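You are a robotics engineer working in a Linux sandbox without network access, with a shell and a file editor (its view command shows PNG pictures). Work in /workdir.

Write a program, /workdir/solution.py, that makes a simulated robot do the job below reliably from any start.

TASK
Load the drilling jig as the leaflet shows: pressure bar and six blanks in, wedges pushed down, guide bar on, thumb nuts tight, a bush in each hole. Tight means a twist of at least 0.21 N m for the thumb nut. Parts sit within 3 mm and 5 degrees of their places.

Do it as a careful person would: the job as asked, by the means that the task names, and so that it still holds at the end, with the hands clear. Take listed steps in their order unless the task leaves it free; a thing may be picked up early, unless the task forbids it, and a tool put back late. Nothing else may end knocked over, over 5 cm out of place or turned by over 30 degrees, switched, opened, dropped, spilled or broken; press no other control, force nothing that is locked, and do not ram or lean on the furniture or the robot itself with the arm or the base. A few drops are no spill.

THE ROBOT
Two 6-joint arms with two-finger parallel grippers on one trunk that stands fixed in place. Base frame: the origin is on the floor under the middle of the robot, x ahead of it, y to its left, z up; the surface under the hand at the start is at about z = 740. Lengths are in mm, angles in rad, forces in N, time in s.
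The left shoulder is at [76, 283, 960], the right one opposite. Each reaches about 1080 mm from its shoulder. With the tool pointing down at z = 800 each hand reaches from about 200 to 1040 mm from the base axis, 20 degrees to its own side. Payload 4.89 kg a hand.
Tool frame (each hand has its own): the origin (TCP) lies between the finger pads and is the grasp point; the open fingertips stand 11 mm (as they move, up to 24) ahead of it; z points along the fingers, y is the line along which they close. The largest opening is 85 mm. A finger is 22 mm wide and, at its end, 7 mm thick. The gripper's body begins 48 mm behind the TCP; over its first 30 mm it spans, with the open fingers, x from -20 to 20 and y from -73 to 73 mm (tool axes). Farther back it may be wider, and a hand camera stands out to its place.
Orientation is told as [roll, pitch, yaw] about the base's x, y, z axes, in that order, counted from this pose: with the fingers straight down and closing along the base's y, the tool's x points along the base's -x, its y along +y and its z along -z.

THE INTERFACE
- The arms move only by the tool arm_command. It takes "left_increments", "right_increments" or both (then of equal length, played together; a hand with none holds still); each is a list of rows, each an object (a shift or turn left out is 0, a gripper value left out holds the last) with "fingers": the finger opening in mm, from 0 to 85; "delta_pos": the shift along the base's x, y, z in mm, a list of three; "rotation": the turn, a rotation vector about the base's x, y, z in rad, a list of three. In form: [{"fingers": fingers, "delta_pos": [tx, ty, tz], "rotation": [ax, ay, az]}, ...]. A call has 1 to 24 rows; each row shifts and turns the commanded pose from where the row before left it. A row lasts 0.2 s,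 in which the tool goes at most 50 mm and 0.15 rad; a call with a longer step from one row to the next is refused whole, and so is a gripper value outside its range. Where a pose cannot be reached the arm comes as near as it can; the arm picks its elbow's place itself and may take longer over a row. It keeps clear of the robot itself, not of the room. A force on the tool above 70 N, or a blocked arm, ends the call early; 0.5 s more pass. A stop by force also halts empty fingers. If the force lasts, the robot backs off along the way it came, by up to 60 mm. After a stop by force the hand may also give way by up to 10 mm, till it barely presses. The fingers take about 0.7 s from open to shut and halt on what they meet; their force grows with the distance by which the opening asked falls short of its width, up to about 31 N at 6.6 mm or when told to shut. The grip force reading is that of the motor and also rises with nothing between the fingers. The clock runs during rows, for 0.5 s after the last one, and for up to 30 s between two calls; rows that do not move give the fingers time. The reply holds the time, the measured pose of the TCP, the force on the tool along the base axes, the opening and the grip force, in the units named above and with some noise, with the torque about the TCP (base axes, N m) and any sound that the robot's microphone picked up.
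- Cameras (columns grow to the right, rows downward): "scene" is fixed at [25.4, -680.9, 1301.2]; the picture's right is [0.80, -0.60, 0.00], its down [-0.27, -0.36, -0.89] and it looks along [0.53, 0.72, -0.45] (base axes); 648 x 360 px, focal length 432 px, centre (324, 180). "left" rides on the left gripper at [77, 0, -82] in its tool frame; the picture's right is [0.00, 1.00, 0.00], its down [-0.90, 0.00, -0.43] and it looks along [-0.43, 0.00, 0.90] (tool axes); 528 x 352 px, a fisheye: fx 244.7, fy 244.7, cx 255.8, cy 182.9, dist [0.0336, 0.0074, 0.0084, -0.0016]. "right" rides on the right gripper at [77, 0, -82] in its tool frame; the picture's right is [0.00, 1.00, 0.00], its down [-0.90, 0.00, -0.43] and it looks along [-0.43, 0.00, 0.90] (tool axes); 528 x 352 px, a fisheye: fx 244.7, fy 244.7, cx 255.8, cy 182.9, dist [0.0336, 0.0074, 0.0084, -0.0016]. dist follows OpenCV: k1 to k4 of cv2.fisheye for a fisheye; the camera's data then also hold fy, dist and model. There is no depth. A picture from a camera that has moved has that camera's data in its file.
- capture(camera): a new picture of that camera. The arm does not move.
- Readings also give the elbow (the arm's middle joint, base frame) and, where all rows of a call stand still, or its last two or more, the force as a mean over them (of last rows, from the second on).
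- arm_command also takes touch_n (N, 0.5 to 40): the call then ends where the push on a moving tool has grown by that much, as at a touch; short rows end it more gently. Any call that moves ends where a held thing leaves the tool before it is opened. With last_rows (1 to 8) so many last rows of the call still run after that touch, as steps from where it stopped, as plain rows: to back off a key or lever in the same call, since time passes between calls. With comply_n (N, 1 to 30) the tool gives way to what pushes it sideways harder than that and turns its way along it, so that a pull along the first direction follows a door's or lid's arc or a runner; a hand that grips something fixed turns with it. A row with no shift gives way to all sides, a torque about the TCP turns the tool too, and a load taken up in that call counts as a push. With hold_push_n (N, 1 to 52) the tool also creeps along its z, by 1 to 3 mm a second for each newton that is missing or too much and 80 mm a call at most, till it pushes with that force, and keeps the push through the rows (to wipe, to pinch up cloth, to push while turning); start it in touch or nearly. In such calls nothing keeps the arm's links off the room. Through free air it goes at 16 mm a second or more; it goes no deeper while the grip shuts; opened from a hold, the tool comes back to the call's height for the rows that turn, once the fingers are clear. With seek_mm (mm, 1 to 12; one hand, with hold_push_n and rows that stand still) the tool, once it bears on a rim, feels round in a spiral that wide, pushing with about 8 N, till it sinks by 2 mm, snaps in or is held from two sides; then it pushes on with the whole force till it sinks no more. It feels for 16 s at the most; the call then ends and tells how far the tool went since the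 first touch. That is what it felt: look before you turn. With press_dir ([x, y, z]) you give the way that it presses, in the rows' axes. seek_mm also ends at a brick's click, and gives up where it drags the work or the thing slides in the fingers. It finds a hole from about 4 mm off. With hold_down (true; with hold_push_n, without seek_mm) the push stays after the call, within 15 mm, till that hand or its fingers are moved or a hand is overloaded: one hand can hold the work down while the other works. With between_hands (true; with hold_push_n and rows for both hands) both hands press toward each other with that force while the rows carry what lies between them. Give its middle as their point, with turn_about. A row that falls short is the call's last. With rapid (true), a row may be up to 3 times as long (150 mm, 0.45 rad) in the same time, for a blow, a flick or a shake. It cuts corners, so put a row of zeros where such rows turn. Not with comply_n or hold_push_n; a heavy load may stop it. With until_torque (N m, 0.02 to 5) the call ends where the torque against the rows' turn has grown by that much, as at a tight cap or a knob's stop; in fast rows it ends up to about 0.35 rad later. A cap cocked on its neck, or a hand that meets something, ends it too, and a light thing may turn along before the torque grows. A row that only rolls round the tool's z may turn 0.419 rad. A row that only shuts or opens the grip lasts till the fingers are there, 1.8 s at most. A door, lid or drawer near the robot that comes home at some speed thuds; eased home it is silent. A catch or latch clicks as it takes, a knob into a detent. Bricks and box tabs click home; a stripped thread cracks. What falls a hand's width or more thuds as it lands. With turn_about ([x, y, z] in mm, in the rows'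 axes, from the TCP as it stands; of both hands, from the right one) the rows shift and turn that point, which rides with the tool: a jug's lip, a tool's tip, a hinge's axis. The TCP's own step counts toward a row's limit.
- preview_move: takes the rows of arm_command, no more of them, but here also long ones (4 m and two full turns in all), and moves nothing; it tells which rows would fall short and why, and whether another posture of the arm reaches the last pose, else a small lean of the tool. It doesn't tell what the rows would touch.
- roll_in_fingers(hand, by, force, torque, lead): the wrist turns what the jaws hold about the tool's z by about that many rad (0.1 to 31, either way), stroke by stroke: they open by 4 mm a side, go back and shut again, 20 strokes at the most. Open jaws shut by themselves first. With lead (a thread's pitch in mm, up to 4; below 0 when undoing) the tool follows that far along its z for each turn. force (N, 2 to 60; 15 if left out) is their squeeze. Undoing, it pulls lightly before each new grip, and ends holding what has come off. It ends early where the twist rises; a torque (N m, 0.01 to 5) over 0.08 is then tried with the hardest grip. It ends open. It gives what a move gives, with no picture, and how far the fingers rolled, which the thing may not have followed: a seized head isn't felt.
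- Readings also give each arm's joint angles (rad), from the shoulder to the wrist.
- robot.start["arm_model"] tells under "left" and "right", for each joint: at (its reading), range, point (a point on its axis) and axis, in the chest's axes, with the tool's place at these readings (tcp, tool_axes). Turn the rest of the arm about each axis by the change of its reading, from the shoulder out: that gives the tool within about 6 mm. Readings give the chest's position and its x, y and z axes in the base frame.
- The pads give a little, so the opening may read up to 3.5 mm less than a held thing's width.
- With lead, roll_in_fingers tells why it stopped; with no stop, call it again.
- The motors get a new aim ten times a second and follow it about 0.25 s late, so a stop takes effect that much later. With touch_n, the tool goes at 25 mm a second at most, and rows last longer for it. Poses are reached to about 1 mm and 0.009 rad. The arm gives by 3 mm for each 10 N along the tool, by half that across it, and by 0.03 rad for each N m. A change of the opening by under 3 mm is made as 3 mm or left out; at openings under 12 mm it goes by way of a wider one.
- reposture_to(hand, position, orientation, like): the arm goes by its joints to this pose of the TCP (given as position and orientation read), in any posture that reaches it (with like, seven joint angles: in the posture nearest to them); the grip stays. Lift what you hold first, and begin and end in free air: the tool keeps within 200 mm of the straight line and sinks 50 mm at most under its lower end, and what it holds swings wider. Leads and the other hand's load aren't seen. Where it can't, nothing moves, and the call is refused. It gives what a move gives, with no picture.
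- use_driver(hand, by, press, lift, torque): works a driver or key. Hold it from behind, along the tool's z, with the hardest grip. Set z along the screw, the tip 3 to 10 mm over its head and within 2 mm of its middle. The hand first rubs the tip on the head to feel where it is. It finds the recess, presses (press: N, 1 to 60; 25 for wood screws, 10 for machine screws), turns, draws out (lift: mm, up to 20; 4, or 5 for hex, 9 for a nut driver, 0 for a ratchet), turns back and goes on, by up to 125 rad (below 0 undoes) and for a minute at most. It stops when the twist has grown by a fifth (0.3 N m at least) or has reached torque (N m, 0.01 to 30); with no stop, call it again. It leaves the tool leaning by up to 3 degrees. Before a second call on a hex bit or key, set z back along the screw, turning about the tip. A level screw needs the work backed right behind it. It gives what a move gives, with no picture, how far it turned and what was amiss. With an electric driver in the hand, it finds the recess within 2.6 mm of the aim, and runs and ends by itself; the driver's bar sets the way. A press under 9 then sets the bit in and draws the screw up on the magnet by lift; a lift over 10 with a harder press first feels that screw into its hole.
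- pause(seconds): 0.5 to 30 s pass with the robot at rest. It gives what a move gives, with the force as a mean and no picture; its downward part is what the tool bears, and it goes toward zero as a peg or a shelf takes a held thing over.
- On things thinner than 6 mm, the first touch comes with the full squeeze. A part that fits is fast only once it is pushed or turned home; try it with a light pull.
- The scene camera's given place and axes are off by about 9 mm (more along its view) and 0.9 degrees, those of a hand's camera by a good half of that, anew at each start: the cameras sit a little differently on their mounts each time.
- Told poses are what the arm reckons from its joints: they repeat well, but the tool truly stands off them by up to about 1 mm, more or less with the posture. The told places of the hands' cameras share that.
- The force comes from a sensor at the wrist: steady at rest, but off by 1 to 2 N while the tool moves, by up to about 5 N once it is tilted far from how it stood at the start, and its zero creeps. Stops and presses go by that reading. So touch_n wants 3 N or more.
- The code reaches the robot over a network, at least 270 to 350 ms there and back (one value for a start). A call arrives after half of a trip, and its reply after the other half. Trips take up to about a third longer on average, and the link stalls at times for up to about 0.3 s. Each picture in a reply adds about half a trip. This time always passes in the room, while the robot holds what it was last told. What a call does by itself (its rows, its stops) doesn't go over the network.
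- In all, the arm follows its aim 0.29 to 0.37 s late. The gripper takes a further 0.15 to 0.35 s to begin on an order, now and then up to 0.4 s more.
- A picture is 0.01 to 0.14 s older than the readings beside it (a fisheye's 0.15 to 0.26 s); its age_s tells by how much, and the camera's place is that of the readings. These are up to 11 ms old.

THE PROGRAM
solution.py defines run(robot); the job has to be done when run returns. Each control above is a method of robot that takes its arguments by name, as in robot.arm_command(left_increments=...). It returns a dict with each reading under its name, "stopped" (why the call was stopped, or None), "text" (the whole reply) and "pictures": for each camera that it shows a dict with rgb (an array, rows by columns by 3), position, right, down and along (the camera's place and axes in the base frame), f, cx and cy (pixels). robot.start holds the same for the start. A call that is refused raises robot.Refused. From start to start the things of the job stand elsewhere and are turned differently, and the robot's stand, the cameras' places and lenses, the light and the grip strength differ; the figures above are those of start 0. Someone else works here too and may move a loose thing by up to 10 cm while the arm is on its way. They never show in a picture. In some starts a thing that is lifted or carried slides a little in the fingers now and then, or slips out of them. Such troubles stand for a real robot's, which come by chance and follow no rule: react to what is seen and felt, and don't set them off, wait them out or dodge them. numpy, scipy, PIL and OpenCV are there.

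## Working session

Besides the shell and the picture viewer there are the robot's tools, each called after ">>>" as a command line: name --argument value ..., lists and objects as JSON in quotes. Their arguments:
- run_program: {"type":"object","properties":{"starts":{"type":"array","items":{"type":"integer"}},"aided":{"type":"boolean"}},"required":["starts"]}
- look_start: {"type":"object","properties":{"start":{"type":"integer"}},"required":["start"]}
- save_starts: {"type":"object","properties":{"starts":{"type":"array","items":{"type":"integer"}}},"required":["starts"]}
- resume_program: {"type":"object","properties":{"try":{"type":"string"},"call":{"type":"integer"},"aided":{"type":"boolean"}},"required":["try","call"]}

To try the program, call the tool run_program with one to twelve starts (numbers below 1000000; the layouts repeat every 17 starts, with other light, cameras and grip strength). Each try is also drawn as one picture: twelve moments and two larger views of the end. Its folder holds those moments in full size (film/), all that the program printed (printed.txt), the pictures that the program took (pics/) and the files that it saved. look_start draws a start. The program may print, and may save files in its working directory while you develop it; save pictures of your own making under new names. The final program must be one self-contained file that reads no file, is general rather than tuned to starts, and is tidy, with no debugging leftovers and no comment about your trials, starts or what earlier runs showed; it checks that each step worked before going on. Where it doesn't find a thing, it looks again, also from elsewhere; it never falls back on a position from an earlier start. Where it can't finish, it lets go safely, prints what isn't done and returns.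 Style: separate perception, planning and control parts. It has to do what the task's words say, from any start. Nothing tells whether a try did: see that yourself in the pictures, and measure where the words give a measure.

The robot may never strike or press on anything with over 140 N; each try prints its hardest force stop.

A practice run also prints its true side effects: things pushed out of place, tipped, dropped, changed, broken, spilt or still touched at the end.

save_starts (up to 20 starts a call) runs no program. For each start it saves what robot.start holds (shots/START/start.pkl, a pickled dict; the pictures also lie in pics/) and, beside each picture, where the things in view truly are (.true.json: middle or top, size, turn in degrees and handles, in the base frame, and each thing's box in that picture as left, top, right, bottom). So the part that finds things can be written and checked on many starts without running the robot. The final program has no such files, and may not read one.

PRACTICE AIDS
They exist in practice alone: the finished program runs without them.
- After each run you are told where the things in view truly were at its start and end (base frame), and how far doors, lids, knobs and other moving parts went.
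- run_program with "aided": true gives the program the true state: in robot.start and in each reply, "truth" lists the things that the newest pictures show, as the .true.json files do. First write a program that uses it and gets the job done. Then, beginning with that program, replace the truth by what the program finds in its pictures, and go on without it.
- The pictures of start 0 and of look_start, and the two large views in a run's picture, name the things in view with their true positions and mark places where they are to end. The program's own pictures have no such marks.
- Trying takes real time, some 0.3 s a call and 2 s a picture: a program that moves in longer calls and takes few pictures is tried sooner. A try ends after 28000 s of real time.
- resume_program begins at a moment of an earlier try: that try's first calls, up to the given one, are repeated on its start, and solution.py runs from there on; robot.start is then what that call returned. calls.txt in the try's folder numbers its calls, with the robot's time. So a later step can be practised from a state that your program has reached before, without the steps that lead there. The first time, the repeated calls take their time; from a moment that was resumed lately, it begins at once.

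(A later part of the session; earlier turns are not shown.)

```bash
cd /workdir; cat src/2_models.py src/4_finding.py
```

```text
# ======================================================================================
# The things of the job
# ======================================================================================

TABLE = 740.0                       # about the height of the bench
BENCH = ((290, 1000), (-600, 480))  # the part of the bench on which the job's things may lie

# The jig's frame lies on the bench midway between the studs: x along the row of pockets,
# y toward the back wall. A part's frame lies in the middle of its foot as it sits in the jig.
FLOOR, STOP_TOP, POST_TOP, STUD_TOP = 20.0, 49.5, 140.4, 165.0
POCKETS = (-85, -51, -17, 17, 51, 85)
STUDS = (-135.1, 135.1)
NOTCHES = (-51, 51)
GUIDE_TOP = POST_TOP + 16
SHANK = 15.5
SLOTS, SLOT_FLOOR = list(itertools.product((-28, 28), (-72, -24, 24, 72))), 6.0
BOARD_HOLES = list(itertools.product((-50, 0, 50), (-25, 25)))


def _jig():
    pieces = [box((-157.5, 157.5), (-68.1, 39.7), (0, FLOOR)), box((-112, 112), (11.5, 31.5), (FLOOR, 80))]
    for side, stud, notch in zip((-1, 1), STUDS, NOTCHES):
        pieces += [box((121.3 * side, 148.6 * side), (-16, 15.6), (FLOOR, POST_TOP)),
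                   drum(4, (POST_TOP, STUD_TOP), stud),
                   box((108.5 * side, 119.4 * side), (-41, -9), (FLOOR, STOP_TOP)),
                   box((notch - 23.8, notch - 13.2), (-60.7, -34.2), (FLOOR, 69.5)),
                   box((notch + 13.2, notch + 23.8), (-60.7, -34.2), (FLOOR, 69.5)),
                   Piece(rectangle((notch - 13.2, notch + 13.2), (-60.7, -36), FLOOR),
                         rectangle((notch - 13.2, notch + 13.2), (-60.7, -41.2), 69.5))]
    for x in range(-102, 103, 34):
        pieces += [box((x - 8.9, x + 8.9), (-8.8, 11.5), (FLOOR, 48)),
                   Piece(rectangle((x - 8.9, x + 8.9), (-8.8, 11.5), 48),
                         rectangle((x - 6.9, x + 6.9), (-8.8, 11.5), 50))]
    return Shape(pieces, step=3)


def fingertip(opening):
    """How far the fingertips stand ahead of the TCP."""
    return np.sqrt(57.5 ** 2 - (opening / 2 - 5.7) ** 2) - 33


@lru_cache(maxsize=None)
def fingers(opening):
    """The fingers with their linkage, in the tool's frame."""
    inner, tip, knuckle = opening / 2, fingertip(opening), 64.5 + 0.11 * opening
    pieces = [box((-20, 20), (-38, 38), (-70, -49))]
    for side in (-1, 1):
        def section(x, near, far, z):
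            return rectangle((-x, x), (side * near, side * far), z)
        pieces += [Piece(section(11, inner, inner + 7.5, tip - 38), section(11, inner, inner + 7.5, tip)),
                   Piece(section(11, inner, inner + 15, tip - 38), section(11, inner, inner + 14.5, tip - 8)),
                   Piece(section(14, inner, inner + 32, tip - 56), section(14, inner, inner + 32, tip - 37)),
                   Piece(section(20, 2, knuckle, -68), section(20, inner, inner + 32, tip - 46)),
                   Piece(section(20, 2, knuckle, -80), section(20, 2, knuckle, -68))]
    return Shape(pieces, step=3.5)


PALM = Shape([box((-17, 17), (-64, 64), (-100, -80)), box((-22, 22), (-42, 42), (-105, -70)),
              box((38, 100), (-18, 18), (-130, -75)), box((-56, -30), (-20, 20), (-120, -75)),
              drum(39, (-200, -100)), drum(48, (-310, -195))], step=6)
WRIST = Shape([box((40, 160), (-190, 190), (-55, 55))], step=10)

# A colour is a range of redness, blueness and brightness, each against the bench (View.tints).
GREEN = ((-1, -0.24), (-0.1, 0.25), (-3, 0.3))
ORANGE = ((0.2, 2), (-1, -0.05), (-3, 1))
SILVER = ((-0.3, -0.07), (0.06, 0.5), (-0.3, 2))
STEEL = ((-0.3, -0.06), (0.06, 0.5), (-3, 0.1))
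BRASS = ((-0.25, 0.6), (-3, -0.18), (-2, 1))
PALE = ((-0.25, 0.1), (-0.25, 0.15), (0.12, 2))
BROWN = ((0.05, 0.6), (-0.3, 0.15), (-3, -0.2))
DARK = ((-0.12, 0.25), (-0.2, 0.15), (-3, -0.35))

UPRIGHT, UPSIDE_DOWN = np.eye(4), turn(x=np.pi)
ON_X_FACE, ON_Y_FACE = turn(y=np.pi / 2), turn(x=np.pi / 2)


@dataclass(frozen=True, eq=False)
class Kind:
    """A sort of thing.

    `rests` are the ways in which it can lie, and turned by `period` it looks the same. It is found
    by the colour and outline of its `marks`, or else of its whole shape, `sink` under their top.
    A `plain` one has that colour on all sides.
    """
    name: str
    shape: Shape
    colour: tuple
    rests: tuple = (UPRIGHT,)
    period: float = np.pi
    marks: Shape = None
    sink: float = 0.0
    plain: bool = False

    def resting(self, rest, x=0.0, y=0.0, yaw=0.0, height=TABLE):
        """Its pose with the middle over (x, y), lying on a level surface."""
        middle, lowest = carry(rest, self.shape.middle), carry(rest, self.shape.corners)[:, 2].min()
        return shift(x, y, height) @ turn(z=yaw) @ shift(-middle[0], -middle[1], -lowest) @ rest


JIG = Kind("jig", _jig(), GREEN, marks=Shape([box((-157.5, 157.5), (-68.1, 39.7), (0, FLOOR))]))
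LEAFLET = Kind("leaflet", Shape([Piece(rectangle((0, 280), (-213.5, 213.5), 0),
                                       rectangle((139, 141), (-213.5, 213.5), 277))], step=5),
               SILVER, marks=Shape([box((0, 24), (-213.5, 213.5), (0, 1))]))
RACK = Kind("rack", Shape([box((-52, 52), (-98, 98), (0, 31))], step=3), PALE,
            marks=Shape([box((x - 7.5, x + 7.5), (y - 11.5, y + 11.5), (0, 120 + SLOT_FLOOR)) for x, y in SLOTS]))
BOARD = Kind("bush board", Shape([box((-68, 68), (-42, 42), (0, 18))]
                                 + [hole(6.9, 18, *place) for place in BOARD_HOLES], step=2),
             DARK, marks=Shape([drum(6.9, (0, 18), *place) for place in BOARD_HOLES]))
BAR = Kind("pressure bar", Shape([box((-107.5, 107.5), (-9, 9), (0, 50))], step=2), ORANGE, (UPRIGHT, ON_Y_FACE),
           plain=True)
BLANK = Kind("blank", Shape([box((-7.5, 7.5), (-11.5, 11.5), (0, 120))]), PALE, (UPRIGHT, ON_X_FACE, ON_Y_FACE))
WEDGE = Kind("wedge", Shape([Piece(rectangle((-12.5, 12.5), (-3.85, 3.85), 0), rectangle((-12.5, 12.5), (-8, 8), 80))]),
             BROWN, (ON_X_FACE, turn(x=np.pi / 2 - 0.052)))
GUIDE = Kind("guide bar", Shape([box((-152, 152), (-15, 15), (0, 16))]
                                + [hole(6.25, z, x) for x in POCKETS for z in (0, 16)]
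                                + [hole(4.45, z, x) for x in STUDS for z in (0, 16)], step=2),
             SILVER, (UPRIGHT, ON_Y_FACE), plain=True)
NUT = Kind("thumb nut", Shape([drum(9.5, (0, 8)), Piece(ring(16.1, 8, corners=8), ring(16.1, 20, corners=8)),
                               hole(4.4, 0), hole(4.4, 20)], step=1),
           STEEL, (UPRIGHT, UPSIDE_DOWN, ON_Y_FACE), np.pi / 4, sink=2, plain=True)
BUSH = Kind("bush", Shape([drum(6, (0, SHANK)), drum(9, (SHANK, 26)), hole(4.25, 0), hole(4.25, 26)], step=1),
            BRASS, (UPRIGHT, UPSIDE_DOWN, turn(x=np.radians(77))), 0.0, sink=6, plain=True)


@dataclass(eq=False)
class Body:
    """One thing: where it was last seen, how surely, and whether that was from close by."""
    kind: Kind
    pose: np.ndarray
    score: float = 0.0
    checked: bool = False

    @property
    def upright(self):
        return self.pose[2, 2] > 0.95

    @property
    def shape(self):
        return self.kind.shape

    @property
    def middle(self):
        return carry(self.pose, self.shape.middle)

    def reversed(self):
        """The same thing, turned the other way round on the spot."""
        pivot = carry(self.pose, (self.kind.marks or self.shape).middle)
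        return Body(self.kind, nudge(self.pose, (0, 0, 0, 0, 0, np.pi), shift(*pivot)))

    def distance(self, points):
        return self.shape.distance(carry(inverse(self.pose), points))


@dataclass(frozen=True, eq=False)
class Seat:
    """Where a part goes, in the jig's frame.

    It is sighted at `entry` above that, can meet something from `mouth` on, is lowered till it bears
    `touch`, and counts as put in once it is `slack` above its place or less.
    """
    kind: Kind
    x: float
    y: float
    z: float
    entry: float
    mouth: float
    touch: float = 5.0
    slack: float = 3.0

    def pose(self, jig):
        return jig.pose @ shift(self.x, self.y, self.z)


BAR_SEAT = Seat(BAR, 0, -23.5, FLOOR, 62, 50, slack=6)
BLANK_SEATS = [Seat(BLANK, x, -1.2, FLOOR, 72, 60, touch=8, slack=6) for x in POCKETS[::-1]]
WEDGE_SEATS = [Seat(WEDGE, x, -35.3, FLOOR + 6, 72, 44, slack=25) for x in NOTCHES[::-1]]
GUIDE_SEAT = Seat(GUIDE, 0, 0, POST_TOP, 37, STUD_TOP - POST_TOP, touch=8, slack=21)
NUT_SEATS = [Seat(NUT, x, 0, GUIDE_TOP, 22, STUD_TOP - GUIDE_TOP, slack=10) for x in STUDS]
BUSH_SEATS = [Seat(BUSH, x, 0, GUIDE_TOP - SHANK, 28, SHANK, slack=6.5) for x in POCKETS]
SEATS = [BAR_SEAT, *BLANK_SEATS, *WEDGE_SEATS, GUIDE_SEAT, *NUT_SEATS, *BUSH_SEATS]


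# ======================================================================================
# Perception: finding the things
# ======================================================================================

# The support from which a fit counts, from which it leaves no doubt, and that of a big thing in plain view.
SEEN, SURE, PLAIN = 0.25, 0.4, 0.65


def chart(views, area, pitch, height, colour, known):
    """The views, less the known bodies, laid on a level plane. What lies in it stays sharp."""
    grid = level_grid(area, pitch, height)
    layers, weights = np.zeros(grid.shape, np.float32), np.full(grid.shape[:2], 0.02, np.float32)
    for view in views:
        pixels, sight = view.project(grid), view.pose[:3, 3] - grid
        steepness = np.maximum(unit(sight)[..., 2], 0).astype(np.float32)
        weight = sample(view.besides(known), pixels, cv2.INTER_NEAREST) * steepness ** 4
        edges = edge_field(sample(view.image, pixels), 3 * view.grain)
        layers += np.dstack([edges, sample(view.coloured(colour), pixels)]) * weight[..., None]
        weights += weight
    return cv2.GaussianBlur(layers / weights[..., None], (0, 0), 0.7)


def stencil(shape, pose, pitch):
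    """What a chart holds round a shape that lies at its middle."""
    half, fine = int(shape.radius / pitch) + 6, 4
    canvas = np.zeros(((2 * half + 1) * fine,) * 2, np.float32)
    for low, high, style in shape.pieces:
        corners = (carry(pose, np.vstack([low, high]))[:, :2] / pitch + half + 0.5) * fine - 0.5
        if style != "hole" or abs(pose[2, 2]) > 0.9:
            cv2.fillConvexPoly(canvas, cv2.convexHull(np.rint(corners).astype(np.int32)), float(style != "hole"))
    inside = cv2.resize(canvas, None, fx=1 / fine, fy=1 / fine, interpolation=cv2.INTER_AREA)
    edges = edge_field(inside, 0.3)
    around = cv2.dilate(inside, np.ones((9, 9))) - cv2.dilate(inside, np.ones((3, 3)))
    return np.dstack([edges / np.linalg.norm(edges, axis=2).sum(), inside / inside.sum() - around / around.sum()]) / 2


def candidates(kind, rest, views, area, count, known):
    """The poses on the bench, within a half turn from this rest, in which the views look most like the kind."""
    sought = replace(kind, shape=kind.marks or kind.shape)
    corners = carry(sought.resting(rest), sought.shape.corners)
    reach = np.linalg.norm(corners[:, :2], axis=1).max()
    pitch, period = np.clip(reach / 40, 2, 4), kind.period if abs(rest[2, 2]) > 0.9 else np.pi
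    layers = chart(views, area, pitch, corners[:, 2].max() - kind.sink, kind.colour, known)
    best, best_yaw = np.full(layers.shape[:2], -1.0), np.zeros(layers.shape[:2])
    for yaw in np.arange(0, period + 1e-9, min(2.5 * pitch / reach, 0.4)):
        pattern = stencil(sought.shape, sought.resting(rest, yaw=yaw), pitch)
        padded = cv2.copyMakeBorder(layers, *[len(pattern) // 2] * 4, cv2.BORDER_CONSTANT)
        likeness = cv2.matchTemplate(padded, pattern, cv2.TM_CCORR)
        best_yaw[likeness > best] = yaw
        best = np.maximum(best, likeness)
    found = []
    for _ in range(count):
        _, score, _, (column, row) = cv2.minMaxLoc(best)
        x, y = area[0][0] + column * pitch, area[1][0] + row * pitch
        found.append(Body(kind, sought.resting(rest, x, y, best_yaw[row, column]), score))
        covered = (column, row) + 1.6 * (carry(found[-1].pose, sought.shape.corners)[:, :2] - (x, y)) / pitch
        cv2.fillConvexPoly(best, cv2.convexHull(np.rint(covered).astype(np.int32)), -1)
    return found


def find_fixture(kind, views, doubt, count=1, others=()):
    """The jig, the leaflet, the rack or the board, whichever way round it stands."""
    found = []
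    for body in candidates(kind, UPRIGHT, views, BENCH, count, others):
        for start in (body, body.reversed()):
            fitted = fit_body(start, views, doubt, others)
            found.append(Body(kind, fitted.pose, (body.score + 2 * fitted.score) / 3))
    return max(found, key=lambda body: body.score)


def fit_body(body, views, doubt, others=(), axes=np.eye(3)):
    """Fits a body that stands in the room. `doubt` is for its shifts along and turns about `axes`."""
    about = frame(axes, body.middle)
    fit = EdgeFit(body.kind, views, lambda values, view: inverse(view.pose) @ nudge(body.pose, values, about),
                  doubt, others).search().search(0.3).refine()
    return Body(body.kind, nudge(body.pose, fit.values, about), fit.support())


def calibrate(camera, far, close, jig):
    """Corrects a camera's place on its hand by its views of the jig; gives the jig as it sees it."""
    start = shift(z=TABLE - jig.pose[2, 3]) @ jig.pose

    def relative(values, view):
        return inverse(view.told @ twisted(values[6:])) @ start @ twisted(values[:6])

    fit = EdgeFit(JIG, far, relative, (8, 8, 0.3, 0.001, 0.001, 0.03, 5, 5, 8, 0.008, 0.008, 0.008))
    fit.search().search(0.4).refine((5, 3))
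    fit.views = close
    fit.search(0.7).search(0.3).refine((6, 5, 4, 3))
    camera.error, camera.calibrated = twisted(fit.values[6:]), True
    fit.views = far + close
    for view in fit.views:
        view.mask_hand()
    fit.refine((3, 2, 2, 1.5))
    camera.error = twisted(fit.values[6:])
    return Body(JIG, start @ twisted(fit.values[:6]), fit.support())


def fit_held(kind, held, view, others):
    """Fits a part between the pads, which let it slide and swing. Small changes are taken for noise."""
    pads = shift(z=fingertip(view.opening) - 8)

    def relative(values, view):
        return inverse(view.pose) @ view.tool @ nudge(held, values, pads)

    near = EdgeFit(kind, [view], relative, (0.25 + 2 * abs(view.tool[2, 0]), 0.25, 2, 0.004, 0.015, 0.004), others)
    wide = EdgeFit(kind, [view], relative, (3, 0.25, 4, 0.004, 0.06, 0.004), others)
    near.search(1.5).search(0.4).refine()
    wide.search(1.3).search(0.3).search(0.1).refine()
    fit = wide if wide.support() > 1.25 * near.support() + 0.08 else near
    clear = np.abs(fit.values) > (1, np.inf, 2.8, np.inf, 0.035, np.inf)
    return nudge(held, fit.values * clear, pads), fit.support()


def flat_doubt(kind, pose, shift_doubt):
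    """The doubt of a thing on a level surface: it may be shifted, and turned if that shows."""
    shows_turn = kind.period > 0 or abs(pose[2, 2]) < 0.9
    return shift_doubt, shift_doubt, 0, 0, 0, shows_turn * min(shift_doubt / kind.shape.radius, 0.25)


def overlaps(body, others):
    """Whether the middle of the body lies in one of the others, or the middle of one in it."""
    return any(min(other.distance(body.middle[None])[0], body.distance(other.middle[None])[0]) < 1 for other in others)


def patch_shares(bodies, views, others):
    """How well each body and the patches of its colour that it touches cover each other."""
    shares, weights = np.zeros(len(bodies)), np.ones(len(bodies))
    for view in views:
        shown = view.besides(others)
        for index, body in enumerate(bodies):
            own = (view.silhouette(body.shape, body.pose) & shown) > 0
            if own.any():
                _, labels = cv2.connectedComponents((view.coloured(body.kind.colour) > 0.5) & shown)
                patch = np.isin(labels, labels[own]) & (labels > 0)
                shares[index] += own.sum() * (own & patch).sum() / (own | patch).sum()
                weights[index] += own.sum()
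    return shares / weights


def find_lying(kind, views, area, count, others):
    """About `count` things on the bench that look like the kind in any of its ways to lie, the surest first."""
    seen = []
    for rest in [*kind.rests, *(turn(z=np.pi) @ rest for rest in kind.rests if abs(rest[2, 2]) < 0.9)]:
        for body in candidates(kind, rest, views, area, count + 2, others):
            if body.score > 0.2 and not overlaps(body, others):
                fitted = fit_body(body, views, flat_doubt(kind, body.pose, 2.5), others)
                seen.append(Body(kind, fitted.pose, (body.score + 2 * fitted.score) / 3))
    if kind is BUSH:  # the ends of wooden slats have much its colour and width
        for body, share in zip(seen, patch_shares(seen, views, others)):
            body.score *= min(share / 0.7, 1)
    found = []
    for body in sorted(seen, key=lambda body: -body.score):
        if body.score > 0.3 and not overlaps(body, found):
            found.append(body)
    return found


def find_racked(rack, views, others):
    """The blanks and wedges that stand in the rack's slots."""
    def standing(kind, x, y, neighbours):
        body = Body(kind, rack.pose @ shift(x, y, SLOT_FLOOR))
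        return fit_body(body, views, (0.7, 0.7, 0, 0, 0, 0.01), [rack, *neighbours, *others])

    found = []
    for _ in range(2):
        found = [max((standing(kind, *slot, found[:i] + found[i + 1:]) for kind in (BLANK, WEDGE)),
                     key=lambda body: body.score) for i, slot in enumerate(SLOTS)]
    return [body for body in found if body.score > 0.25]


class World:
    """What is known to stand on the bench, and how views change that."""

    def __init__(self):
        self.jig = self.leaflet = self.rack = self.board = None
        self.loose, self.seated = [], {}
        self.first_views, self.first_parts = [], []

    def bodies(self, *without):
        known = [self.jig, self.leaflet, self.rack, self.board, *self.loose, *self.seated.values()]
        return [body for body in known if body and body not in without]

    def lying(self, kind):
        return [part for part in self.loose if part.kind is kind]

    def missing(self, kind):
        """How many parts of a kind are neither in the jig nor known to lie somewhere."""
        return sum(seat.kind is kind for seat in SEATS) - sum(body.kind is kind for body in self.bodies())

    def racked(self, part):
        return part.upright and self.rack.distance(carry(part.pose, [(0, 0, 5)]))[0] < 0

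    def find_parts(self, views):
        """Finds the parts as they are laid out, and keeps these views."""
        for kind in (BAR, GUIDE, NUT, BUSH):
            self.loose += find_lying(kind, views, BENCH, self.missing(kind), self.bodies())[:self.missing(kind)]
        self.first_views, self.first_parts = views, [replace(part) for part in self.loose]

    def is_foreign(self, body):
        """Whether this is something that lay here all along while all parts of its kind lay elsewhere."""
        own = [part for part in self.first_parts if part.kind is body.kind and part.score > SURE]
        if len(own) < sum(seat.kind is body.kind for seat in SEATS) or overlaps(body, own):
            return False
        fixtures = [self.jig, self.leaflet]
        return fit_body(body, self.first_views, flat_doubt(body.kind, body.pose, 1.5), fixtures).score > 0.55 * body.score

    def find_again(self, kind, views, area, checked=False):
        """Forgets where the parts of a kind lay on an area of the bench, and finds them in the views."""
        (x0, x1), (y0, y1) = area
        for part in self.lying(kind):
            if x0 < part.middle[0] < x1 and y0 < part.middle[1] < y1 and not self.racked(part):
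                self.loose.remove(part)
        found = find_lying(kind, views, area, self.missing(kind) + 2, self.bodies())
        self.loose += [replace(body, checked=checked) for body in found if not self.is_foreign(body)][:self.missing(kind)]

    def refit_jig(self, view, *in_hand):
        """Finds the jig, or the guide bar on it, as this camera sees it from here; the rest goes along."""
        mark = self.seated.get(GUIDE_SEAT, self.jig)
        seen = fit_body(mark, [view], (1, 1, 0.5, 0, 0, 0.003), self.bodies(mark) + list(in_hand))
        if seen.score > SEEN:
            change = seen.pose @ np.linalg.inv(mark.pose)
            for body in (self.jig, *self.seated.values()):
                body.pose = change @ body.pose

    def refit_part(self, part, view):
        """Finds a loose part anew, near where it was. Tells whether it is there."""
        doubt = (1.5, 1.5, 0.5, 0.006, 0.006, 0.02) if self.racked(part) else flat_doubt(part.kind, part.pose, 2)
        seen = fit_body(part, [view], doubt, self.bodies(part))
        if seen.score > SEEN:
            part.pose, part.score = seen.pose, seen.score
        return seen.score > SEEN

    def shows_seated(self, seat, views):
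        """Whether the views show a part at its seat."""
        part = self.seated[seat]
        doubt = (0.7, 1.5, 0.7, 0.015, 0.01, 0.25 if seat.kind is NUT else 0.005)
        seen = fit_body(part, views, doubt, self.bodies(part), self.jig.pose[:3, :3])
        error = carry(inverse(seat.pose(self.jig)), seen.middle) - part.shape.middle
        if seen.score > SEEN and seat.kind is NUT:
            part.pose = seen.pose
        bare = seat is GUIDE_SEAT and NUT_SEATS[0] not in self.seated
        return seen.score > (PLAIN if bare else SEEN) and np.abs(error[:2]).max() < 4 and abs(error[2]) < 3
```

```bash
cd /workdir; cat src/1_geometry.py src/3_views.py
```

```text
"""Load the drilling jig: pressure bar, blanks, wedges, guide bar, thumb nuts and bushes.

Sections: geometry, the things of the job, perception, planning, control, the job.
Lengths are in mm, angles in rad, forces in N; a pose is a 4 x 4 matrix in the base frame.
"""
import itertools
from collections import namedtuple
from dataclasses import dataclass, field, replace
from functools import cached_property, lru_cache, partial

import cv2
import numpy as np
from scipy.spatial.transform import Rotation


class Trouble(Exception):
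    """A step did not work."""


# ======================================================================================
# Geometry
# ======================================================================================

def frame(axes=np.eye(3), position=(0, 0, 0)):
    pose = np.eye(4)
    pose[:3, :3], pose[:3, 3] = axes, position
    return pose


def shift(x=0.0, y=0.0, z=0.0):
    return frame(position=(x, y, z))


def turn(x=0.0, y=0.0, z=0.0):
    """The pose of a rotation vector."""
    return twisted((0, 0, 0, x, y, z))


def inverse(pose):
    return frame(pose[:3, :3].T, -pose[:3, :3].T @ pose[:3, 3])


def carry(pose, points):
    return np.asarray(points, float) @ pose[:3, :3].T + pose[:3, 3]


def rotation_vector(axes):
    return Rotation.from_matrix(axes).as_rotvec()


def twisted(twist):
    """The pose of a shift (twist[:3]) and a rotation vector (twist[3:])."""
    return frame(cv2.Rodrigues(np.array(twist[3:], float))[0], twist[:3])


def nudge(pose, twist, about):
    """The pose shifted and turned by a twist, in and about the frame `about`."""
    return about @ twisted(twist) @ inverse(about) @ pose


def unit(vectors):
    return vectors / (np.linalg.norm(vectors, axis=-1, keepdims=True) + 1e-12)


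def angle_between(a, b):
    return float(np.arccos(np.clip(unit(np.asarray(a, float)) @ unit(np.asarray(b, float)), -1, 1)))


def wrap(angle):
    return (angle + np.pi) % (2 * np.pi) - np.pi


# A convex piece spans two rings of corners. Its style tells which edges show: all of them
# ("flat"), the rims and the outline ("round"), or only the upper rim ("hole").
Piece = namedtuple("Piece", "low high style", defaults=["flat"])


def rectangle(xs, ys, z):
    (x0, x1), (y0, y1) = sorted(xs), sorted(ys)
    return np.array([[x0, y0, z], [x1, y0, z], [x1, y1, z], [x0, y1, z]], float)


def ring(radius, z, x=0.0, y=0.0, corners=24):
    angles = (np.arange(corners) + 0.5) * 2 * np.pi / corners
    return np.c_[x + radius * np.cos(angles), y + radius * np.sin(angles), np.full(corners, z)]


def box(xs, ys, zs):
    return Piece(rectangle(xs, ys, zs[0]), rectangle(xs, ys, zs[1]))


def drum(radius, zs, x=0.0, y=0.0):
    return Piece(ring(radius, zs[0], x, y), ring(radius, zs[1], x, y), "round")


def hole(radius, z, x=0.0, y=0.0):
    """The rim of a hole in a level face; a face at z <= 0 looks down."""
    lift = 0.01 if z > 0 else -0.01
    return Piece(ring(radius, z - lift, x, y), ring(radius, z + lift, x, y), "hole")


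def _spread(start, end, step):
    """Fractions that put points about `step` apart between two points."""
    count = max(1, int(round(np.linalg.norm(end - start) / step)))
    return (np.arange(count)[:, None] + 0.5) / count


def _plane(corners, inside):
    middle = corners.mean(0)
    normal = unit(np.cross(corners - middle, np.roll(corners, -1, 0) - middle).sum(0))
    normal *= np.sign(normal @ (middle - inside))
    return np.r_[normal, normal @ middle]


class Shape:
    """A solid of convex pieces, with points spread along its edges and over its faces."""

    def __init__(self, pieces, step=1.5):
        self.pieces, self.step = pieces, step
        self.solids = [piece for piece in pieces if piece.style != "hole"]
        self.corners = np.vstack([np.vstack(piece[:2]) for piece in pieces])
        self.middle = (self.corners.min(0) + self.corners.max(0)) / 2
        self.size = np.ptp(self.corners, axis=0)
        self.radius = np.linalg.norm(self.corners - self.middle, axis=1).max()
        self.faces = [self._faces(piece) for piece in self.solids]
        self.planes = np.vstack(self.faces)
        self.first_plane = np.cumsum([0] + [len(faces) for faces in self.faces[:-1]])

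    @staticmethod
    def _faces(piece):
        """The planes of a piece: its two caps, then its sides."""
        low, high = piece[:2]
        sides = np.stack([low, np.roll(low, -1, 0), np.roll(high, -1, 0), high], 1)
        inside = (low.mean(0) + high.mean(0)) / 2
        return np.array([_plane(corners, inside) for corners in [low, high, *sides]])

    @cached_property
    def edges(self):
        """Edge points: place, direction, the two faces that meet there, and whether it is smooth."""
        rows = []
        for piece in self.pieces:
            (low, high, style), faces = piece, self._faces(piece)
            for i in range(len(low)):
                side, before = faces[2 + i], faces[2 + (i - 1) % len(low)]
                j = (i + 1) % len(low)
                lines = [(high[i], high[j], faces[1], faces[1] if style == "hole" else side, False)]
                if style != "hole":
                    lines += [(low[i], low[j], faces[0], side, False),
                              (low[i], high[i], side, before, style == "round")]
                for start, end, *meeting in lines:
                    rows += [(start + t * (end - start), unit(end - start), *meeting)
                             for t in _spread(start, end, self.step)]
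        return [np.array(column) for column in zip(*rows)]

    @cached_property
    def skin(self):
        """Points on the faces, with their outward normals."""
        points, normals = [], []
        for (low, high, _), faces in zip(self.solids, self.faces):
            for i in range(len(low)):
                j = (i + 1) % len(low)
                patches = [(low[i], low[j], low.mean(0), low.mean(0), faces[0]),
                           (high[i], high[j], high.mean(0), high.mean(0), faces[1]),
                           (low[i], low[j], high[i], high[j], faces[2 + i])]
                for a, b, c, d, plane in patches:
                    for t in _spread((a + b) / 2, (c + d) / 2, 2 * self.step):
                        start, end = a + t * (c - a), b + t * (d - b)
                        points.append(start + _spread(start, end, 2 * self.step) * (end - start))
                        normals.append(np.tile(plane[:3], (len(points[-1]), 1)))
        return np.vstack(points), np.vstack(normals)

    @cached_property
    def cloud(self):
        """Points all over it."""
        return np.vstack([self.corners, self.edges[0][~self.edges[4]], self.skin[0]])

    def hides(self, points, eye):
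        """Which points the solid hides from the eye (both in its own frame)."""
        hidden = np.zeros(len(points), bool)
        sight = points - eye
        along = np.clip(sight @ (self.middle - eye) / (sight ** 2).sum(1), 0, 1)
        near = np.linalg.norm(eye + along[:, None] * sight - self.middle, axis=1) < self.radius
        if near.any():
            normals, offsets = self.planes[:, :3], self.planes[:, 3] - 0.15
            at_eye, at_point = normals @ eye - offsets, points[near] @ normals.T - offsets
            crossing = at_eye / (at_eye - at_point + 1e-12)
            enter = np.where(at_eye > 0, np.where(at_point > 0, 2, crossing), 0)
            leave = np.where((at_point > 0) & (at_eye <= 0), crossing, 1)
            hidden[near] = (np.maximum.reduceat(enter, self.first_plane, 1)
                            < np.minimum.reduceat(leave, self.first_plane, 1)).any(1)
        return hidden

    def distance(self, points):
        """How far points (in the solid's frame) lie outside it, at the least."""
        heights = points @ self.planes[:, :3].T - self.planes[:, 3]
        return np.maximum.reduceat(heights, self.first_plane, 1).min(1)


# ======================================================================================
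# Perception: pictures, and shapes fitted to their edges
# ======================================================================================

SCATTER = np.vstack([np.zeros(12), np.random.default_rng(0).normal(size=(1500, 12))])


def told_pose(picture):
    axes = np.array([picture["right"], picture["down"], picture["along"]]).T
    return frame(Rotation.from_matrix(axes).as_matrix(), picture["position"])


def sample(image, pixels, interpolation=cv2.INTER_LINEAR):
    pixels = pixels.astype(np.float32)
    return cv2.remap(image, pixels[..., 0], pixels[..., 1], interpolation)


def level_grid(area, pitch, height):
    xs, ys = np.meshgrid(*(np.arange(low, high, pitch) for low, high in area))
    return np.dstack([xs, ys, np.full(xs.shape, height)])


def edge_field(image, floor):
    """Edges as vectors of the doubled angle: about 1 long where the slope is well over `floor`."""
    across, down = (np.atleast_3d(cv2.Scharr(image, cv2.CV_32F, *order)) / 32 for order in ((1, 0), (0, 1)))
    xx, yy, xy = ((a * b).mean(2) for a, b in ((across, across), (down, down), (across, down)))
    return np.dstack([xx - yy, 2 * xy]) / (xx + yy + floor ** 2)[..., None]


def doubled(normals):
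    x, y = normals[..., 0], normals[..., 1]
    return np.stack([x * x - y * y, 2 * x * y], -1)


class Camera:
    """A hand's camera: where it is told to sit on the tool, and how far it truly sits off that."""

    def __init__(self, picture, tool):
        self.mount = inverse(tool) @ told_pose(picture)
        self.error = np.eye(4)
        self.calibrated = False
        self.bench_tint = None


class View:
    """One picture of a hand's fisheye camera."""

    def __init__(self, picture, camera, opening):
        self.camera, self.opening, self.told = camera, opening, told_pose(picture)
        self.tool = self.told @ inverse(camera.mount)
        self.focal = np.array([picture["f"], picture["fy"]])
        self.centre = np.array([picture["cx"], picture["cy"]]) - 0.5
        self.bend = np.r_[1, picture["dist"]][::-1]
        self.rgb = picture["rgb"]
        self.image = cv2.GaussianBlur(self.rgb.astype(np.float32) / 255, (0, 0), 0.7)
        self.light, self.colours = self.image ** 2.2, {}
        self.mask_hand()

    @property
    def pose(self):
        return self.told @ self.camera.error

    def pixels(self, points):
        """Where points of the camera's frame show."""
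        off_axis = np.hypot(points[..., 0], points[..., 1]) + 1e-9
        angle = np.minimum(np.arctan2(off_axis, points[..., 2]), 1.6)
        reach = angle * np.polyval(self.bend, angle ** 2) / off_axis
        return points[..., :2] * reach[..., None] * self.focal + self.centre

    def project(self, points):
        return self.pixels(carry(inverse(self.pose), points))

    def silhouette(self, shape, pose):
        """The pixels that a shape covers."""
        mask, relative = np.zeros(self.rgb.shape[:2], np.uint8), inverse(self.pose) @ pose
        for low, high, _ in shape.solids:
            points = carry(relative, np.linspace(low, high, 5).reshape(-1, 3))
            cv2.fillConvexPoly(mask, cv2.convexHull(np.rint(self.pixels(points)).astype(np.int32)), 1)
        return mask

    def besides(self, bodies):
        """The pixels that show the room, less these bodies."""
        return np.prod([self.clear] + [1 - self.silhouette(body.shape, body.pose) for body in bodies], 0, np.uint8)

    def mask_hand(self):
        """Marks the pixels that show the room, not the hand or the lens's rim."""
        hand = self.silhouette(fingers(round(self.opening)), self.tool)
        margin = 5 if self.camera.calibrated else 20
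        rows, columns = np.indices(hand.shape)
        clear = ((cv2.distanceTransform(1 - hand, cv2.DIST_L2, 3) > margin)
                 & (np.hypot(columns - self.centre[0], rows - self.centre[1]) < 255))
        self.clear = np.pad(clear[4:-4, 4:-4], 4).astype(np.uint8)

    def shows(self, pixels):
        columns, rows = np.clip(np.rint(pixels), 0, np.array(self.clear.shape[::-1]) - 1).astype(int).T
        return self.clear[rows, columns] > 0

    @cached_property
    def grain(self):
        """The slope that grain and texture give in this picture."""
        slope = np.hypot(*np.gradient(self.image.mean(2)))
        return max(float(np.median(slope[self.clear > 0])), 0.002)

    @cached_property
    def edges(self):
        return edge_field(self.image, 3 * self.grain)

    @cached_property
    def tints(self):
        """Redness, blueness and brightness of each pixel, as logarithms over those of the bench."""
        red, green, blue = np.moveaxis(np.log(self.image + 0.03), 2, 0)
        tints = np.dstack([red - green, blue - green, (red + green + blue) / 3])
        spots = self.project(level_grid(BENCH, 10, TABLE).reshape(-1, 3))
        seen = sample(tints, spots[None, self.shows(spots)])[0]
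        if self.camera.bench_tint is None:
            self.camera.bench_tint = np.median(seen[:, :2], axis=0)
        bench = seen[np.argsort(np.linalg.norm(seen[:, :2] - self.camera.bench_tint, axis=1))[:len(seen) // 4 + 1]]
        return (tints - np.r_[self.camera.bench_tint, np.median(bench[:, 2])]).astype(np.float32)

    def coloured(self, colour):
        """How surely each pixel has this colour."""
        if colour not in self.colours:
            low, high = np.array(colour, np.float32).T
            inside = np.minimum(self.tints - low, high - self.tints) / np.float32((0.08, 0.08, 0.15))
            self.colours[colour] = np.clip(inside.min(2) + 0.5, 0, 1)
        return self.colours[colour]

    def colour_edges(self, colour):
        return edge_field(self.coloured(colour), 0.08)

    def unhidden(self, shape, relative, points, others):
        """Which points of a shape, posed relative to the camera, the picture shows."""
        in_camera = carry(relative, points)
        seen = self.shows(self.pixels(in_camera))
        for blocker, pose in [(shape, relative)] + [(body.shape, inverse(self.pose) @ body.pose) for body in others]:
            back = inverse(pose)
            seen[seen] = ~blocker.hides(carry(back, in_camera[seen]), back[:3, 3])
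        return seen

    def outline(self, shape, relative, others):
        """The edge points of a shape that show, their normals in the picture, and their weights."""
        points, directions, face_a, face_b, smooth = shape.edges
        eye = inverse(relative)[:3, 3]
        front_a, front_b = (face[:, :3] @ eye > face[:, 3] for face in (face_a, face_b))
        chosen = np.flatnonzero(np.where(smooth, front_a ^ front_b, front_a | front_b))
        chosen = chosen[self.unhidden(shape, relative, points[chosen], others)]
        points = points[chosen]
        steps = (self.pixels(carry(relative, points + shape.step * directions[chosen]))
                 - self.pixels(carry(relative, points)))
        return points, unit(steps[:, ::-1] * (-1, 1)), np.minimum(np.linalg.norm(steps, axis=1) / 3, 1)

    def surface(self, shape, relative, others):
        """Some points of a shape's faces that show, more of them where these face the camera."""
        points, normals = shape.skin
        facing = (unit(inverse(relative)[:3, 3] - points) * normals).sum(1)
        points = points[facing > np.linspace(0.1, 1, 7)[np.arange(len(points)) % 7]]
        points = points[::1 + len(points) // 120]
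        return points[self.unhidden(shape, relative, points, others)]

    def nearest_edges(self, pixels, normals, reach):
        """How far along its normal each pixel's nearest clear edge lies, and how clear that is."""
        offsets = np.arange(-reach - 1, reach + 1.01, 0.5)
        along = normals[:, None, ::-1] * (1, -1)
        lines = pixels[:, None] + normals[:, None] * offsets[:, None]
        profiles = sum(sample(self.light, lines + side * along, cv2.INTER_CUBIC) for side in (-1, 0, 1)) / 3
        slopes = np.linalg.norm(profiles[:, 2:] - profiles[:, :-2], axis=2) / np.sqrt(3)
        before, slope, after, offsets = slopes[:, :-2], slopes[:, 1:-1], slopes[:, 2:], offsets[2:-2]
        tone = np.maximum(profiles[:, 2:-2].mean(2), 0.02) ** 0.55
        clarity = np.minimum(slope / (2.2 * tone * 8 * self.grain), 1)
        merit = (slope >= before) * (slope > after) * (clarity > 0.2) * clarity
        best = np.arange(len(pixels)), (merit * np.exp(-(offsets / reach) ** 2)).argmax(1)
        fraction = (before - after)[best] / np.minimum((before - 2 * slope + after)[best], -1e-9)
        return offsets[best[1]] + 0.25 * np.clip(fraction, -1, 1), merit[best]


class EdgeFit:
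    """Fits a thing to the edges of some views.

    `relative(values, view)` gives its pose in the view's camera; `doubt` tells how far from zero
    each of the values may be expected to lie; `others` are the bodies that may hide it.
    """

    def __init__(self, kind, views, relative, doubt, others=()):
        self.kind, self.shape, self.views, self.relative, self.others = kind, kind.shape, views, relative, others
        self.doubt = np.array(doubt, float)
        self.steps = np.diag(self.doubt)[self.doubt > 0]
        self.state = np.zeros(len(self.steps))

    @property
    def values(self):
        return self.state @ self.steps

    def _outlines(self):
        for view in self.views:
            points, normals, weights = view.outline(self.shape, self.relative(self.values, view), self.others)
            if len(points) > 3:
                yield view, points, normals, weights

    def _motion(self, view, points):
        """Where the points show, and how that changes with the state."""
        places = [view.pixels(carry(self.relative(self.values + 1e-3 * step, view), points))
                  for step in [0, *self.steps]]
        return places[0], (np.stack(places[1:], -1) - places[0][..., None]) * 1e3

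    def _colour_shares(self, tries):
        """How much of the surface has the thing's colour, for each of these changes of the state."""
        shares = [np.zeros((len(tries), 1))]
        for view in self.views:
            points = view.surface(self.shape, self.relative(self.values, view), self.others)
            if len(points):
                pixels, motion = self._motion(view, points)
                shares.append(sample(view.coloured(self.kind.colour), pixels + np.moveaxis(motion @ tries.T, -1, 0)))
        return np.hstack(shares).mean(1)

    def search(self, spread=1.0):
        """Goes to the state, of many scattered about, that agrees best with edges and colour."""
        tries = SCATTER[:, :len(self.state)] * spread
        score, total = np.zeros(len(tries)), 1e-9
        for view, points, normals, weights in self._outlines():
            few = slice(None, None, 1 + len(points) // 150)
            pixels, motion = self._motion(view, points[few])
            blur = np.clip(0.12 * spread * np.linalg.norm(motion, axis=(1, 2)).mean(), 0.5, 4)
            field = sample(cv2.GaussianBlur(view.edges, (0, 0), blur), pixels + np.moveaxis(motion @ tries.T, -1, 0))
            score += (field * doubled(normals[few])).sum(2) @ weights[few] * few.step
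            total += weights.sum()
        score /= total
        if self.kind.plain:
            score += 0.6 * self._colour_shares(tries)
        self.state += tries[np.argmax(score - 0.004 * ((self.state + tries) ** 2).sum(1))]
        return self

    def refine(self, reaches=(3, 2, 1.5)):
        """Draws the outline onto the nearest edges, looking less far each time."""
        for reach in reaches:
            rows = []
            for view, points, normals, weights in self._outlines():
                pixels, motion = self._motion(view, points)
                offsets, clarity = view.nearest_edges(pixels, normals, reach)
                rows.append(((motion * normals[..., None]).sum(1), offsets, weights * clarity))
            if not rows:
                break
            slopes, offsets, weights = (np.concatenate(column) for column in zip(*rows))
            change = np.zeros(len(self.state))
            for _ in range(4):
                weighted = slopes.T * weights / (1 + ((offsets - slopes @ change) / (0.25 * reach)) ** 2)
                change = np.linalg.solve(weighted @ slopes + np.eye(len(change)), weighted @ offsets - self.state)
            self.state += change
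        return self

    def support(self):
        """How well the views bear out the fit, from 0 to 1."""
        agreement, total = 0.0, 2.0
        for view, points, normals, weights in self._outlines():
            pixels = view.pixels(carry(self.relative(self.values, view), points))
            fields = [view.edges, view.colour_edges(self.kind.colour)] if self.kind.plain else [view.edges]
            along = [(sample(field, pixels[None])[0] * doubled(normals)).sum(1) for field in fields]
            agreement += np.max(along, axis=0) @ weights
            total += weights.sum()
        share = self._colour_shares(np.zeros((1, len(self.state))))[0] if self.kind.plain else 1
        return float(agreement / total * min(0.3 + 1.4 * share, 1))
```

```bash
cd /workdir; cat dev/hooks.py; cat dev/resume.py; cat dev/build.sh; cat dev/ex43.py; ls runs | tail -12
```

```text
# ---------------- development hooks ----------------
import pickle as _pickle, time as _time, traceback as _traceback
np.set_printoptions(precision=1, suppress=True, linewidth=220)
_D = dict(n=0, truth=[], t=0, log=[], job=None, prints=0, resume=None)
_NAMES = {'pressure bar': 'pressure bar', 'blank': 'slat blank', 'wedge': 'clamping wedge', 'guide bar': 'guide bar', 'bush': 'drill bush', 'thumb nut': 'thumb nut'}
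_KINDS = {k.name: k for k in (JIG, LEAFLET, RACK, BOARD, BAR, BLANK, WEDGE, GUIDE, NUT, BUSH)}
_F = open('log.txt', 'w')
def _p(*a): _F.write(f"[{_D['n']} {_D['t']:.0f}s] " + ' '.join(map(str, a)) + '\n'); _F.flush()
_print = print
def print(*a):
    _p('PRINT', *a); _D['prints'] += 1
    if _D['prints'] < 6 or 'end' in a[0] or 'CRASH' in a[0] or 'not done' in a[0]: _print(_D['n'], *a)
class _Robot:
    def __init__(s, r):
        s._r = r; s.start = r.start; s.Refused = r.Refused
        if _D['resume']: s.start = {**_D['resume']['start'], **{k: v for k, v in r.start.items() if k != 'pictures'}}
    def __getattr__(s, name):
        f = getattr(s._r, name)
        def call(**kw):
            r = f(**kw); _D['n'] += 1; _D['t'] = r.get('time', _D['t'])
            if 'truth' in r: _D['truth'] = r['truth']
            extra = [l for l in r['text'].split('\n') if not l.startswith(('left', 'right', 'time', 'chest', 'stopped', 'truth'))] if name != 'capture' else []
            if (r.get('stopped') and 'changed by as much' not in r['stopped']) or extra: _p('   !', name, r.get('stopped'), extra)
            return r
        return call
def _tr(body):
    T = [t for t in (_D['truth'] or []) if t['name'] == _NAMES.get(body.kind.name)]
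    if not T: return ''
    t = min(T, key=lambda t: np.linalg.norm(body.middle - t['centre']))
    return f"err{body.middle - t['centre']} tilt{t['tilt']}"
def _yaw(p): return round(float(np.degrees(np.arctan2(p[1, 0], p[0, 0]))), 1)
def _hook(owner, name, after):
    f = owner[name] if isinstance(owner, dict) else getattr(owner, name)
    def g(*a, **k):
        r = f(*a, **k); after(r, *a, **k); return r
    if isinstance(owner, dict): owner[name] = g
    else: setattr(owner, name, g)
def _b(b): return b and (b.kind.name, b.pose.copy(), b.score)
def _ub(b): return b and Body(_KINDS[b[0]], b[1].copy(), b[2])
def _state(j):
    w = j.world
    return dict(fix={k: _b(getattr(w, k)) for k in ('jig', 'leaflet', 'rack', 'board')}, loose=[_b(b) for b in w.loose], first=[_b(b) for b in w.first_parts],
                seated={SEATS.index(s): _b(b) for s, b in w.seated.items()},
                arms={a.name: dict(aim=a.aim, checks=a.checks.copy(), held=a.held, width=a.width, part=_b(a.part), camera=dict(a.camera.__dict__)) for a in j.arms})
def _restore(j, s):
    w = j.world
    for k, b in s['fix'].items(): setattr(w, k, _ub(b))
    w.loose = [_ub(b) for b in s['loose']]; w.first_parts = [_ub(b) for b in s['first']]; w.seated = {SEATS[i]: _ub(b) for i, b in s['seated'].items()}
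    for a in j.arms:
        d = dict(s['arms'][a.name]); a.camera.__dict__.update(d.pop('camera')); a.part = _ub(d.pop('part')); a.__dict__.update(d)
    for hand, pic, opening in _D['resume'].get('views', []):
        v = View(dict(pic, rgb=cv2.imdecode(pic['rgb'], 1)), getattr(j, hand).camera, opening); w.first_views.append(v)
def _look(v, arm):
    v.n = _D['n']; j = _D['job']
    _D['log'].append(dict(n=v.n, hand=arm.name, opening=arm.opening, told=v.told, mount=arm.camera.mount, error=arm.camera.error, tint=arm.camera.bench_tint, truth=_D['truth'], fits=[],
                          bodies=[_b(b) for b in j.world.bodies()], held=arm.part and (arm.part.kind.name, arm.held.copy()), state=_state(j)))
    v.entry = _D['log'][-1]
_hook(Arm, 'look', _look)
def _fit(r, body, views, doubt, *a):
    if len(views) == 1 or (0 < len(views) < 4 and body in _D['job'].world.seated.values()):
        for v in views: v.entry['fits'].append((body.kind.name, body.pose.copy(), r.pose, r.score))
        d = inverse(body.pose) @ r.pose
        if body.kind is not JIG: _p(f'   fit{len(views)} {body.kind.name} {r.score:.2f} d{r.middle - body.middle} r{np.degrees(rotation_vector(d[:3, :3]))} {_tr(r)}')
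        else: _p(f'   jig {r.score:.2f} {r.pose[:3, 3]} {_yaw(r.pose)}')
_hook(globals(), 'fit_body', _fit)
def _held(r, kind, held, view, others):
    view.entry['fits'].append((kind.name, view.tool @ held, view.tool @ r[0], r[1]))
    pads = shift(z=fingertip(view.opening) - 8); d = inverse(pads) @ r[0] @ inverse(held) @ pads
    _p(f'   held {kind.name} {r[1]:.2f} w{view.opening} F{[a for a in _D['job'].arms if a.part][0].force} T{[a for a in _D['job'].arms if a.part][0].torque * 100}', '' if np.allclose(d, np.eye(4), atol=1e-4) else f'SLID d{d[:3, 3]} r{np.degrees(rotation_vector(d[:3, :3]))}', _tr(Body(kind, view.tool @ r[0])))
_hook(globals(), 'fit_held', _held)
_hook(globals(), 'calibrate', lambda r, cam, far, close, jig: _p(f'calibrated {len(close)} {r.score:.2f} {r.pose[:3, 3]} {_yaw(r.pose)} mount {cam.error[:3, 3]} {1000 * rotation_vector(cam.error[:3, :3])}'))
_hook(globals(), 'find_lying', lambda r, kind, *a: _p('found', kind.name, ' '.join(f'{b.score:.2f}{b.middle[:2].round()}z{b.pose[2, 2]:.0f}' for b in r)))
_hook(globals(), 'find_racked', lambda r, *a: _p('racked', ' '.join(f'{b.kind.name[0]}{b.score:.2f}' for b in r)))
_hook(globals(), 'find_fixture', lambda r, *a: _p('fixture', r.kind.name, f'{r.score:.2f} {r.pose[:3, 3]} {_yaw(r.pose)}'))
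_hook(World, 'is_foreign', lambda r, w, b: _p('   foreign', r, b.middle))
def _plan(r, job, parts, ways):
    if not r: return parts and _p('NOPLAN', [(b.kind.name, b.middle) for b in parts])
    part, arm, m, make = r; way = getattr(make, '__name__', 'seat'); a, b = m.pick.pose @ m.grip.tool, m.place.pose @ m.grip.tool
    _p(f"PLAN {part.kind.name} {make.args[0].x if way == 'seat' else ''} {arm.name} {way} from {part.middle} cost {m.grip.cost:.1f} {m.pick.cost:.1f} {m.place.cost:.1f} yaw {np.degrees(arm.reach.coordinates(a)[3]):.0f}>{np.degrees(arm.reach.coordinates(b)[3]):.0f} slant {np.degrees(slant(a)):.0f}>{np.degrees(slant(b)):.0f} open {m.pick.opening} {m.place.opening}")
_hook(Job, 'plan', _plan)
_hook(Arm, 'feel', lambda r, arm, goal, **k: _p(f'   feel {r} rest{arm.pose[:3, 3] - goal[:3, 3]} rot{np.degrees(rotation_vector(arm.pose[:3, :3] @ goal[:3, :3].T))} F{arm.force} w{arm.opening}'))
_hook(Arm, 'press', lambda r, arm, force: _p(f'   press {r} tip {arm.pose[2, 3] - fingertip(0):.1f} F{arm.force}'))
_hook(Arm, 'screw', lambda r, arm, *a: _p(f'   screw {r} z{(arm.pose @ arm.held)[2, 3]:.1f} F{arm.force} w{arm.opening}'))
_hook(Arm, 'seek', lambda r, arm, *a: _p(f'   seek {r} {(arm.pose @ arm.held)[:3, 3]} F{arm.force}'))
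_hook(Arm, 'rub', lambda r, arm, *a: _p(f'   rub {(arm.pose @ arm.held)[:3, 3]} {_yaw(arm.pose)} F{arm.force} T{arm.torque * 100}'))
def _read(r, arm, reply): arm.torque = np.array(reply[f'{arm.name}_torque'])
_hook(Arm, 'read', _read)
_hook(Job, 'feel_for_stop', lambda r, job, arm, tool: _p('   stop', (r - tool)[:3, 3]))
def _init(r, job, robot):
    _D.update(job=job)
    if _D['resume']: _restore(job, _D['resume']['state']); _D['n'] = _D['resume']['n']
_hook(Job, '__init__', _init)
_run = run
def run(robot):
    t = _time.process_time(); wrapped = _Robot(robot)
    start = {**wrapped.start, 'pictures': {k: {**p, 'rgb': None} for k, p in wrapped.start['pictures'].items()}}
    try: _run(wrapped)
    except Exception: print('CRASH ' + _traceback.format_exc())
    print('end; cpu', round(_time.process_time() - t), 'seated', len(_D['job'].world.seated))
    _pickle.dump(_D['log'], open('log.pkl', 'wb')); _pickle.dump(start, open('start.pkl', 'wb'))
"""resume.py RUN CALL [extra.py] [views]: builds a dev solution that goes on from the picture taken at that call."""
import sys,base64,subprocess
exec(open('/workdir/dev/lib.py').read())
name,n=sys.argv[1],int(sys.argv[2]); L=run_log(name)
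R=dict(n=n,state=L[n]['state'],start=pickle.load(open(run_dir(name)+'/start.pkl','rb')))
if 'views' in sys.argv:
    R['views']=[(e['hand'],dict(json.load(open(e['file']+'.json')),rgb=cv2.imencode('.jpg',cv2.imread(e['file']+'.png')[...,::-1],[1,93])[1]),e['opening']) for e in L.values() if not e['state']['fix']['rack']]
extra=open(sys.argv[3]).read() if len(sys.argv)>3 and sys.argv[3].endswith('.py') else ''
open('/tmp/extra.py','w').write(f"import base64 as _b64\n_D['resume']=_pickle.loads(_b64.b64decode({base64.b64encode(pickle.dumps(R))!r}))\nJob.take_stock=lambda self: None\n"+extra)
subprocess.run(['/workdir/dev/build.sh','dev','/tmp/extra.py'])
#!/bin/bash
# build.sh final | dev [extra.py]
cd /workdir
cat src/[0-9]_*.py > solution.py
if [ "$1" = dev ]; then cat dev/hooks.py ${2:-} >> solution.py; fi
python3 -m py_compile solution.py && wc -l solution.py
def _exp(self):
    arm, w, seat = self.right, self.world, BUSH_SEATS[3]
    like = max(likenesses(BUSH), key=lambda l: np.trace((inverse(seat.pose(w.jig) @ l) @ arm.pose @ arm.held)[:3, :3]))
    for off in [(0, 0), (1.2, 0), (-1.2, 0), (0, -1.3), (0, 1.3), (2, 2), (-2, -2), (-2, 2), (2, -2), (0, 0)]:
        w.refit_jig(self.sight_load(arm), arm.part)
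        tool = seat.pose(w.jig) @ shift(*off) @ like @ inverse(arm.held)
        arm.go(shift(z=seat.mouth + 5) @ tool, step=12)
        arm.feel(shift(z=-3) @ tool, touch=seat.touch, step=2)
        hs = [self.height_over(arm, seat)]
        for a in (-25, -25, 25, 25, 25, 25):
            if hs[-1] < 6.5: break
            about = shift(*(arm.aim @ arm.held)[:3, 3])
            arm.play([nudge(arm.aim, (0, 0, 0, 0, 0, np.radians(a) * k), about) for k in np.r_[0, np.linspace(0, 1, 10), 1, 1, 1]], hold_push_n=4); arm.forget_aim([2])
            hs.append(self.height_over(arm, seat))
        _print(off, np.round(hs, 1), arm.force, arm.opening)
        arm.rise(seat.entry - self.height_over(arm, seat), step=8)
    _print(''.join(l for l in open('log.txt') if 'SLID' in l))
Job.steps = lambda self: [('exp', partial(_exp, self))]
Job.recover = lambda self: None
Job.withdraw = lambda self: None
ATTEMPTS = 1
040_start39
041_start56
042_start56
043_start56
044_start48
044_start49
044_start50
044_start51
044_start54
044_start55
044_start61
044_start62
```

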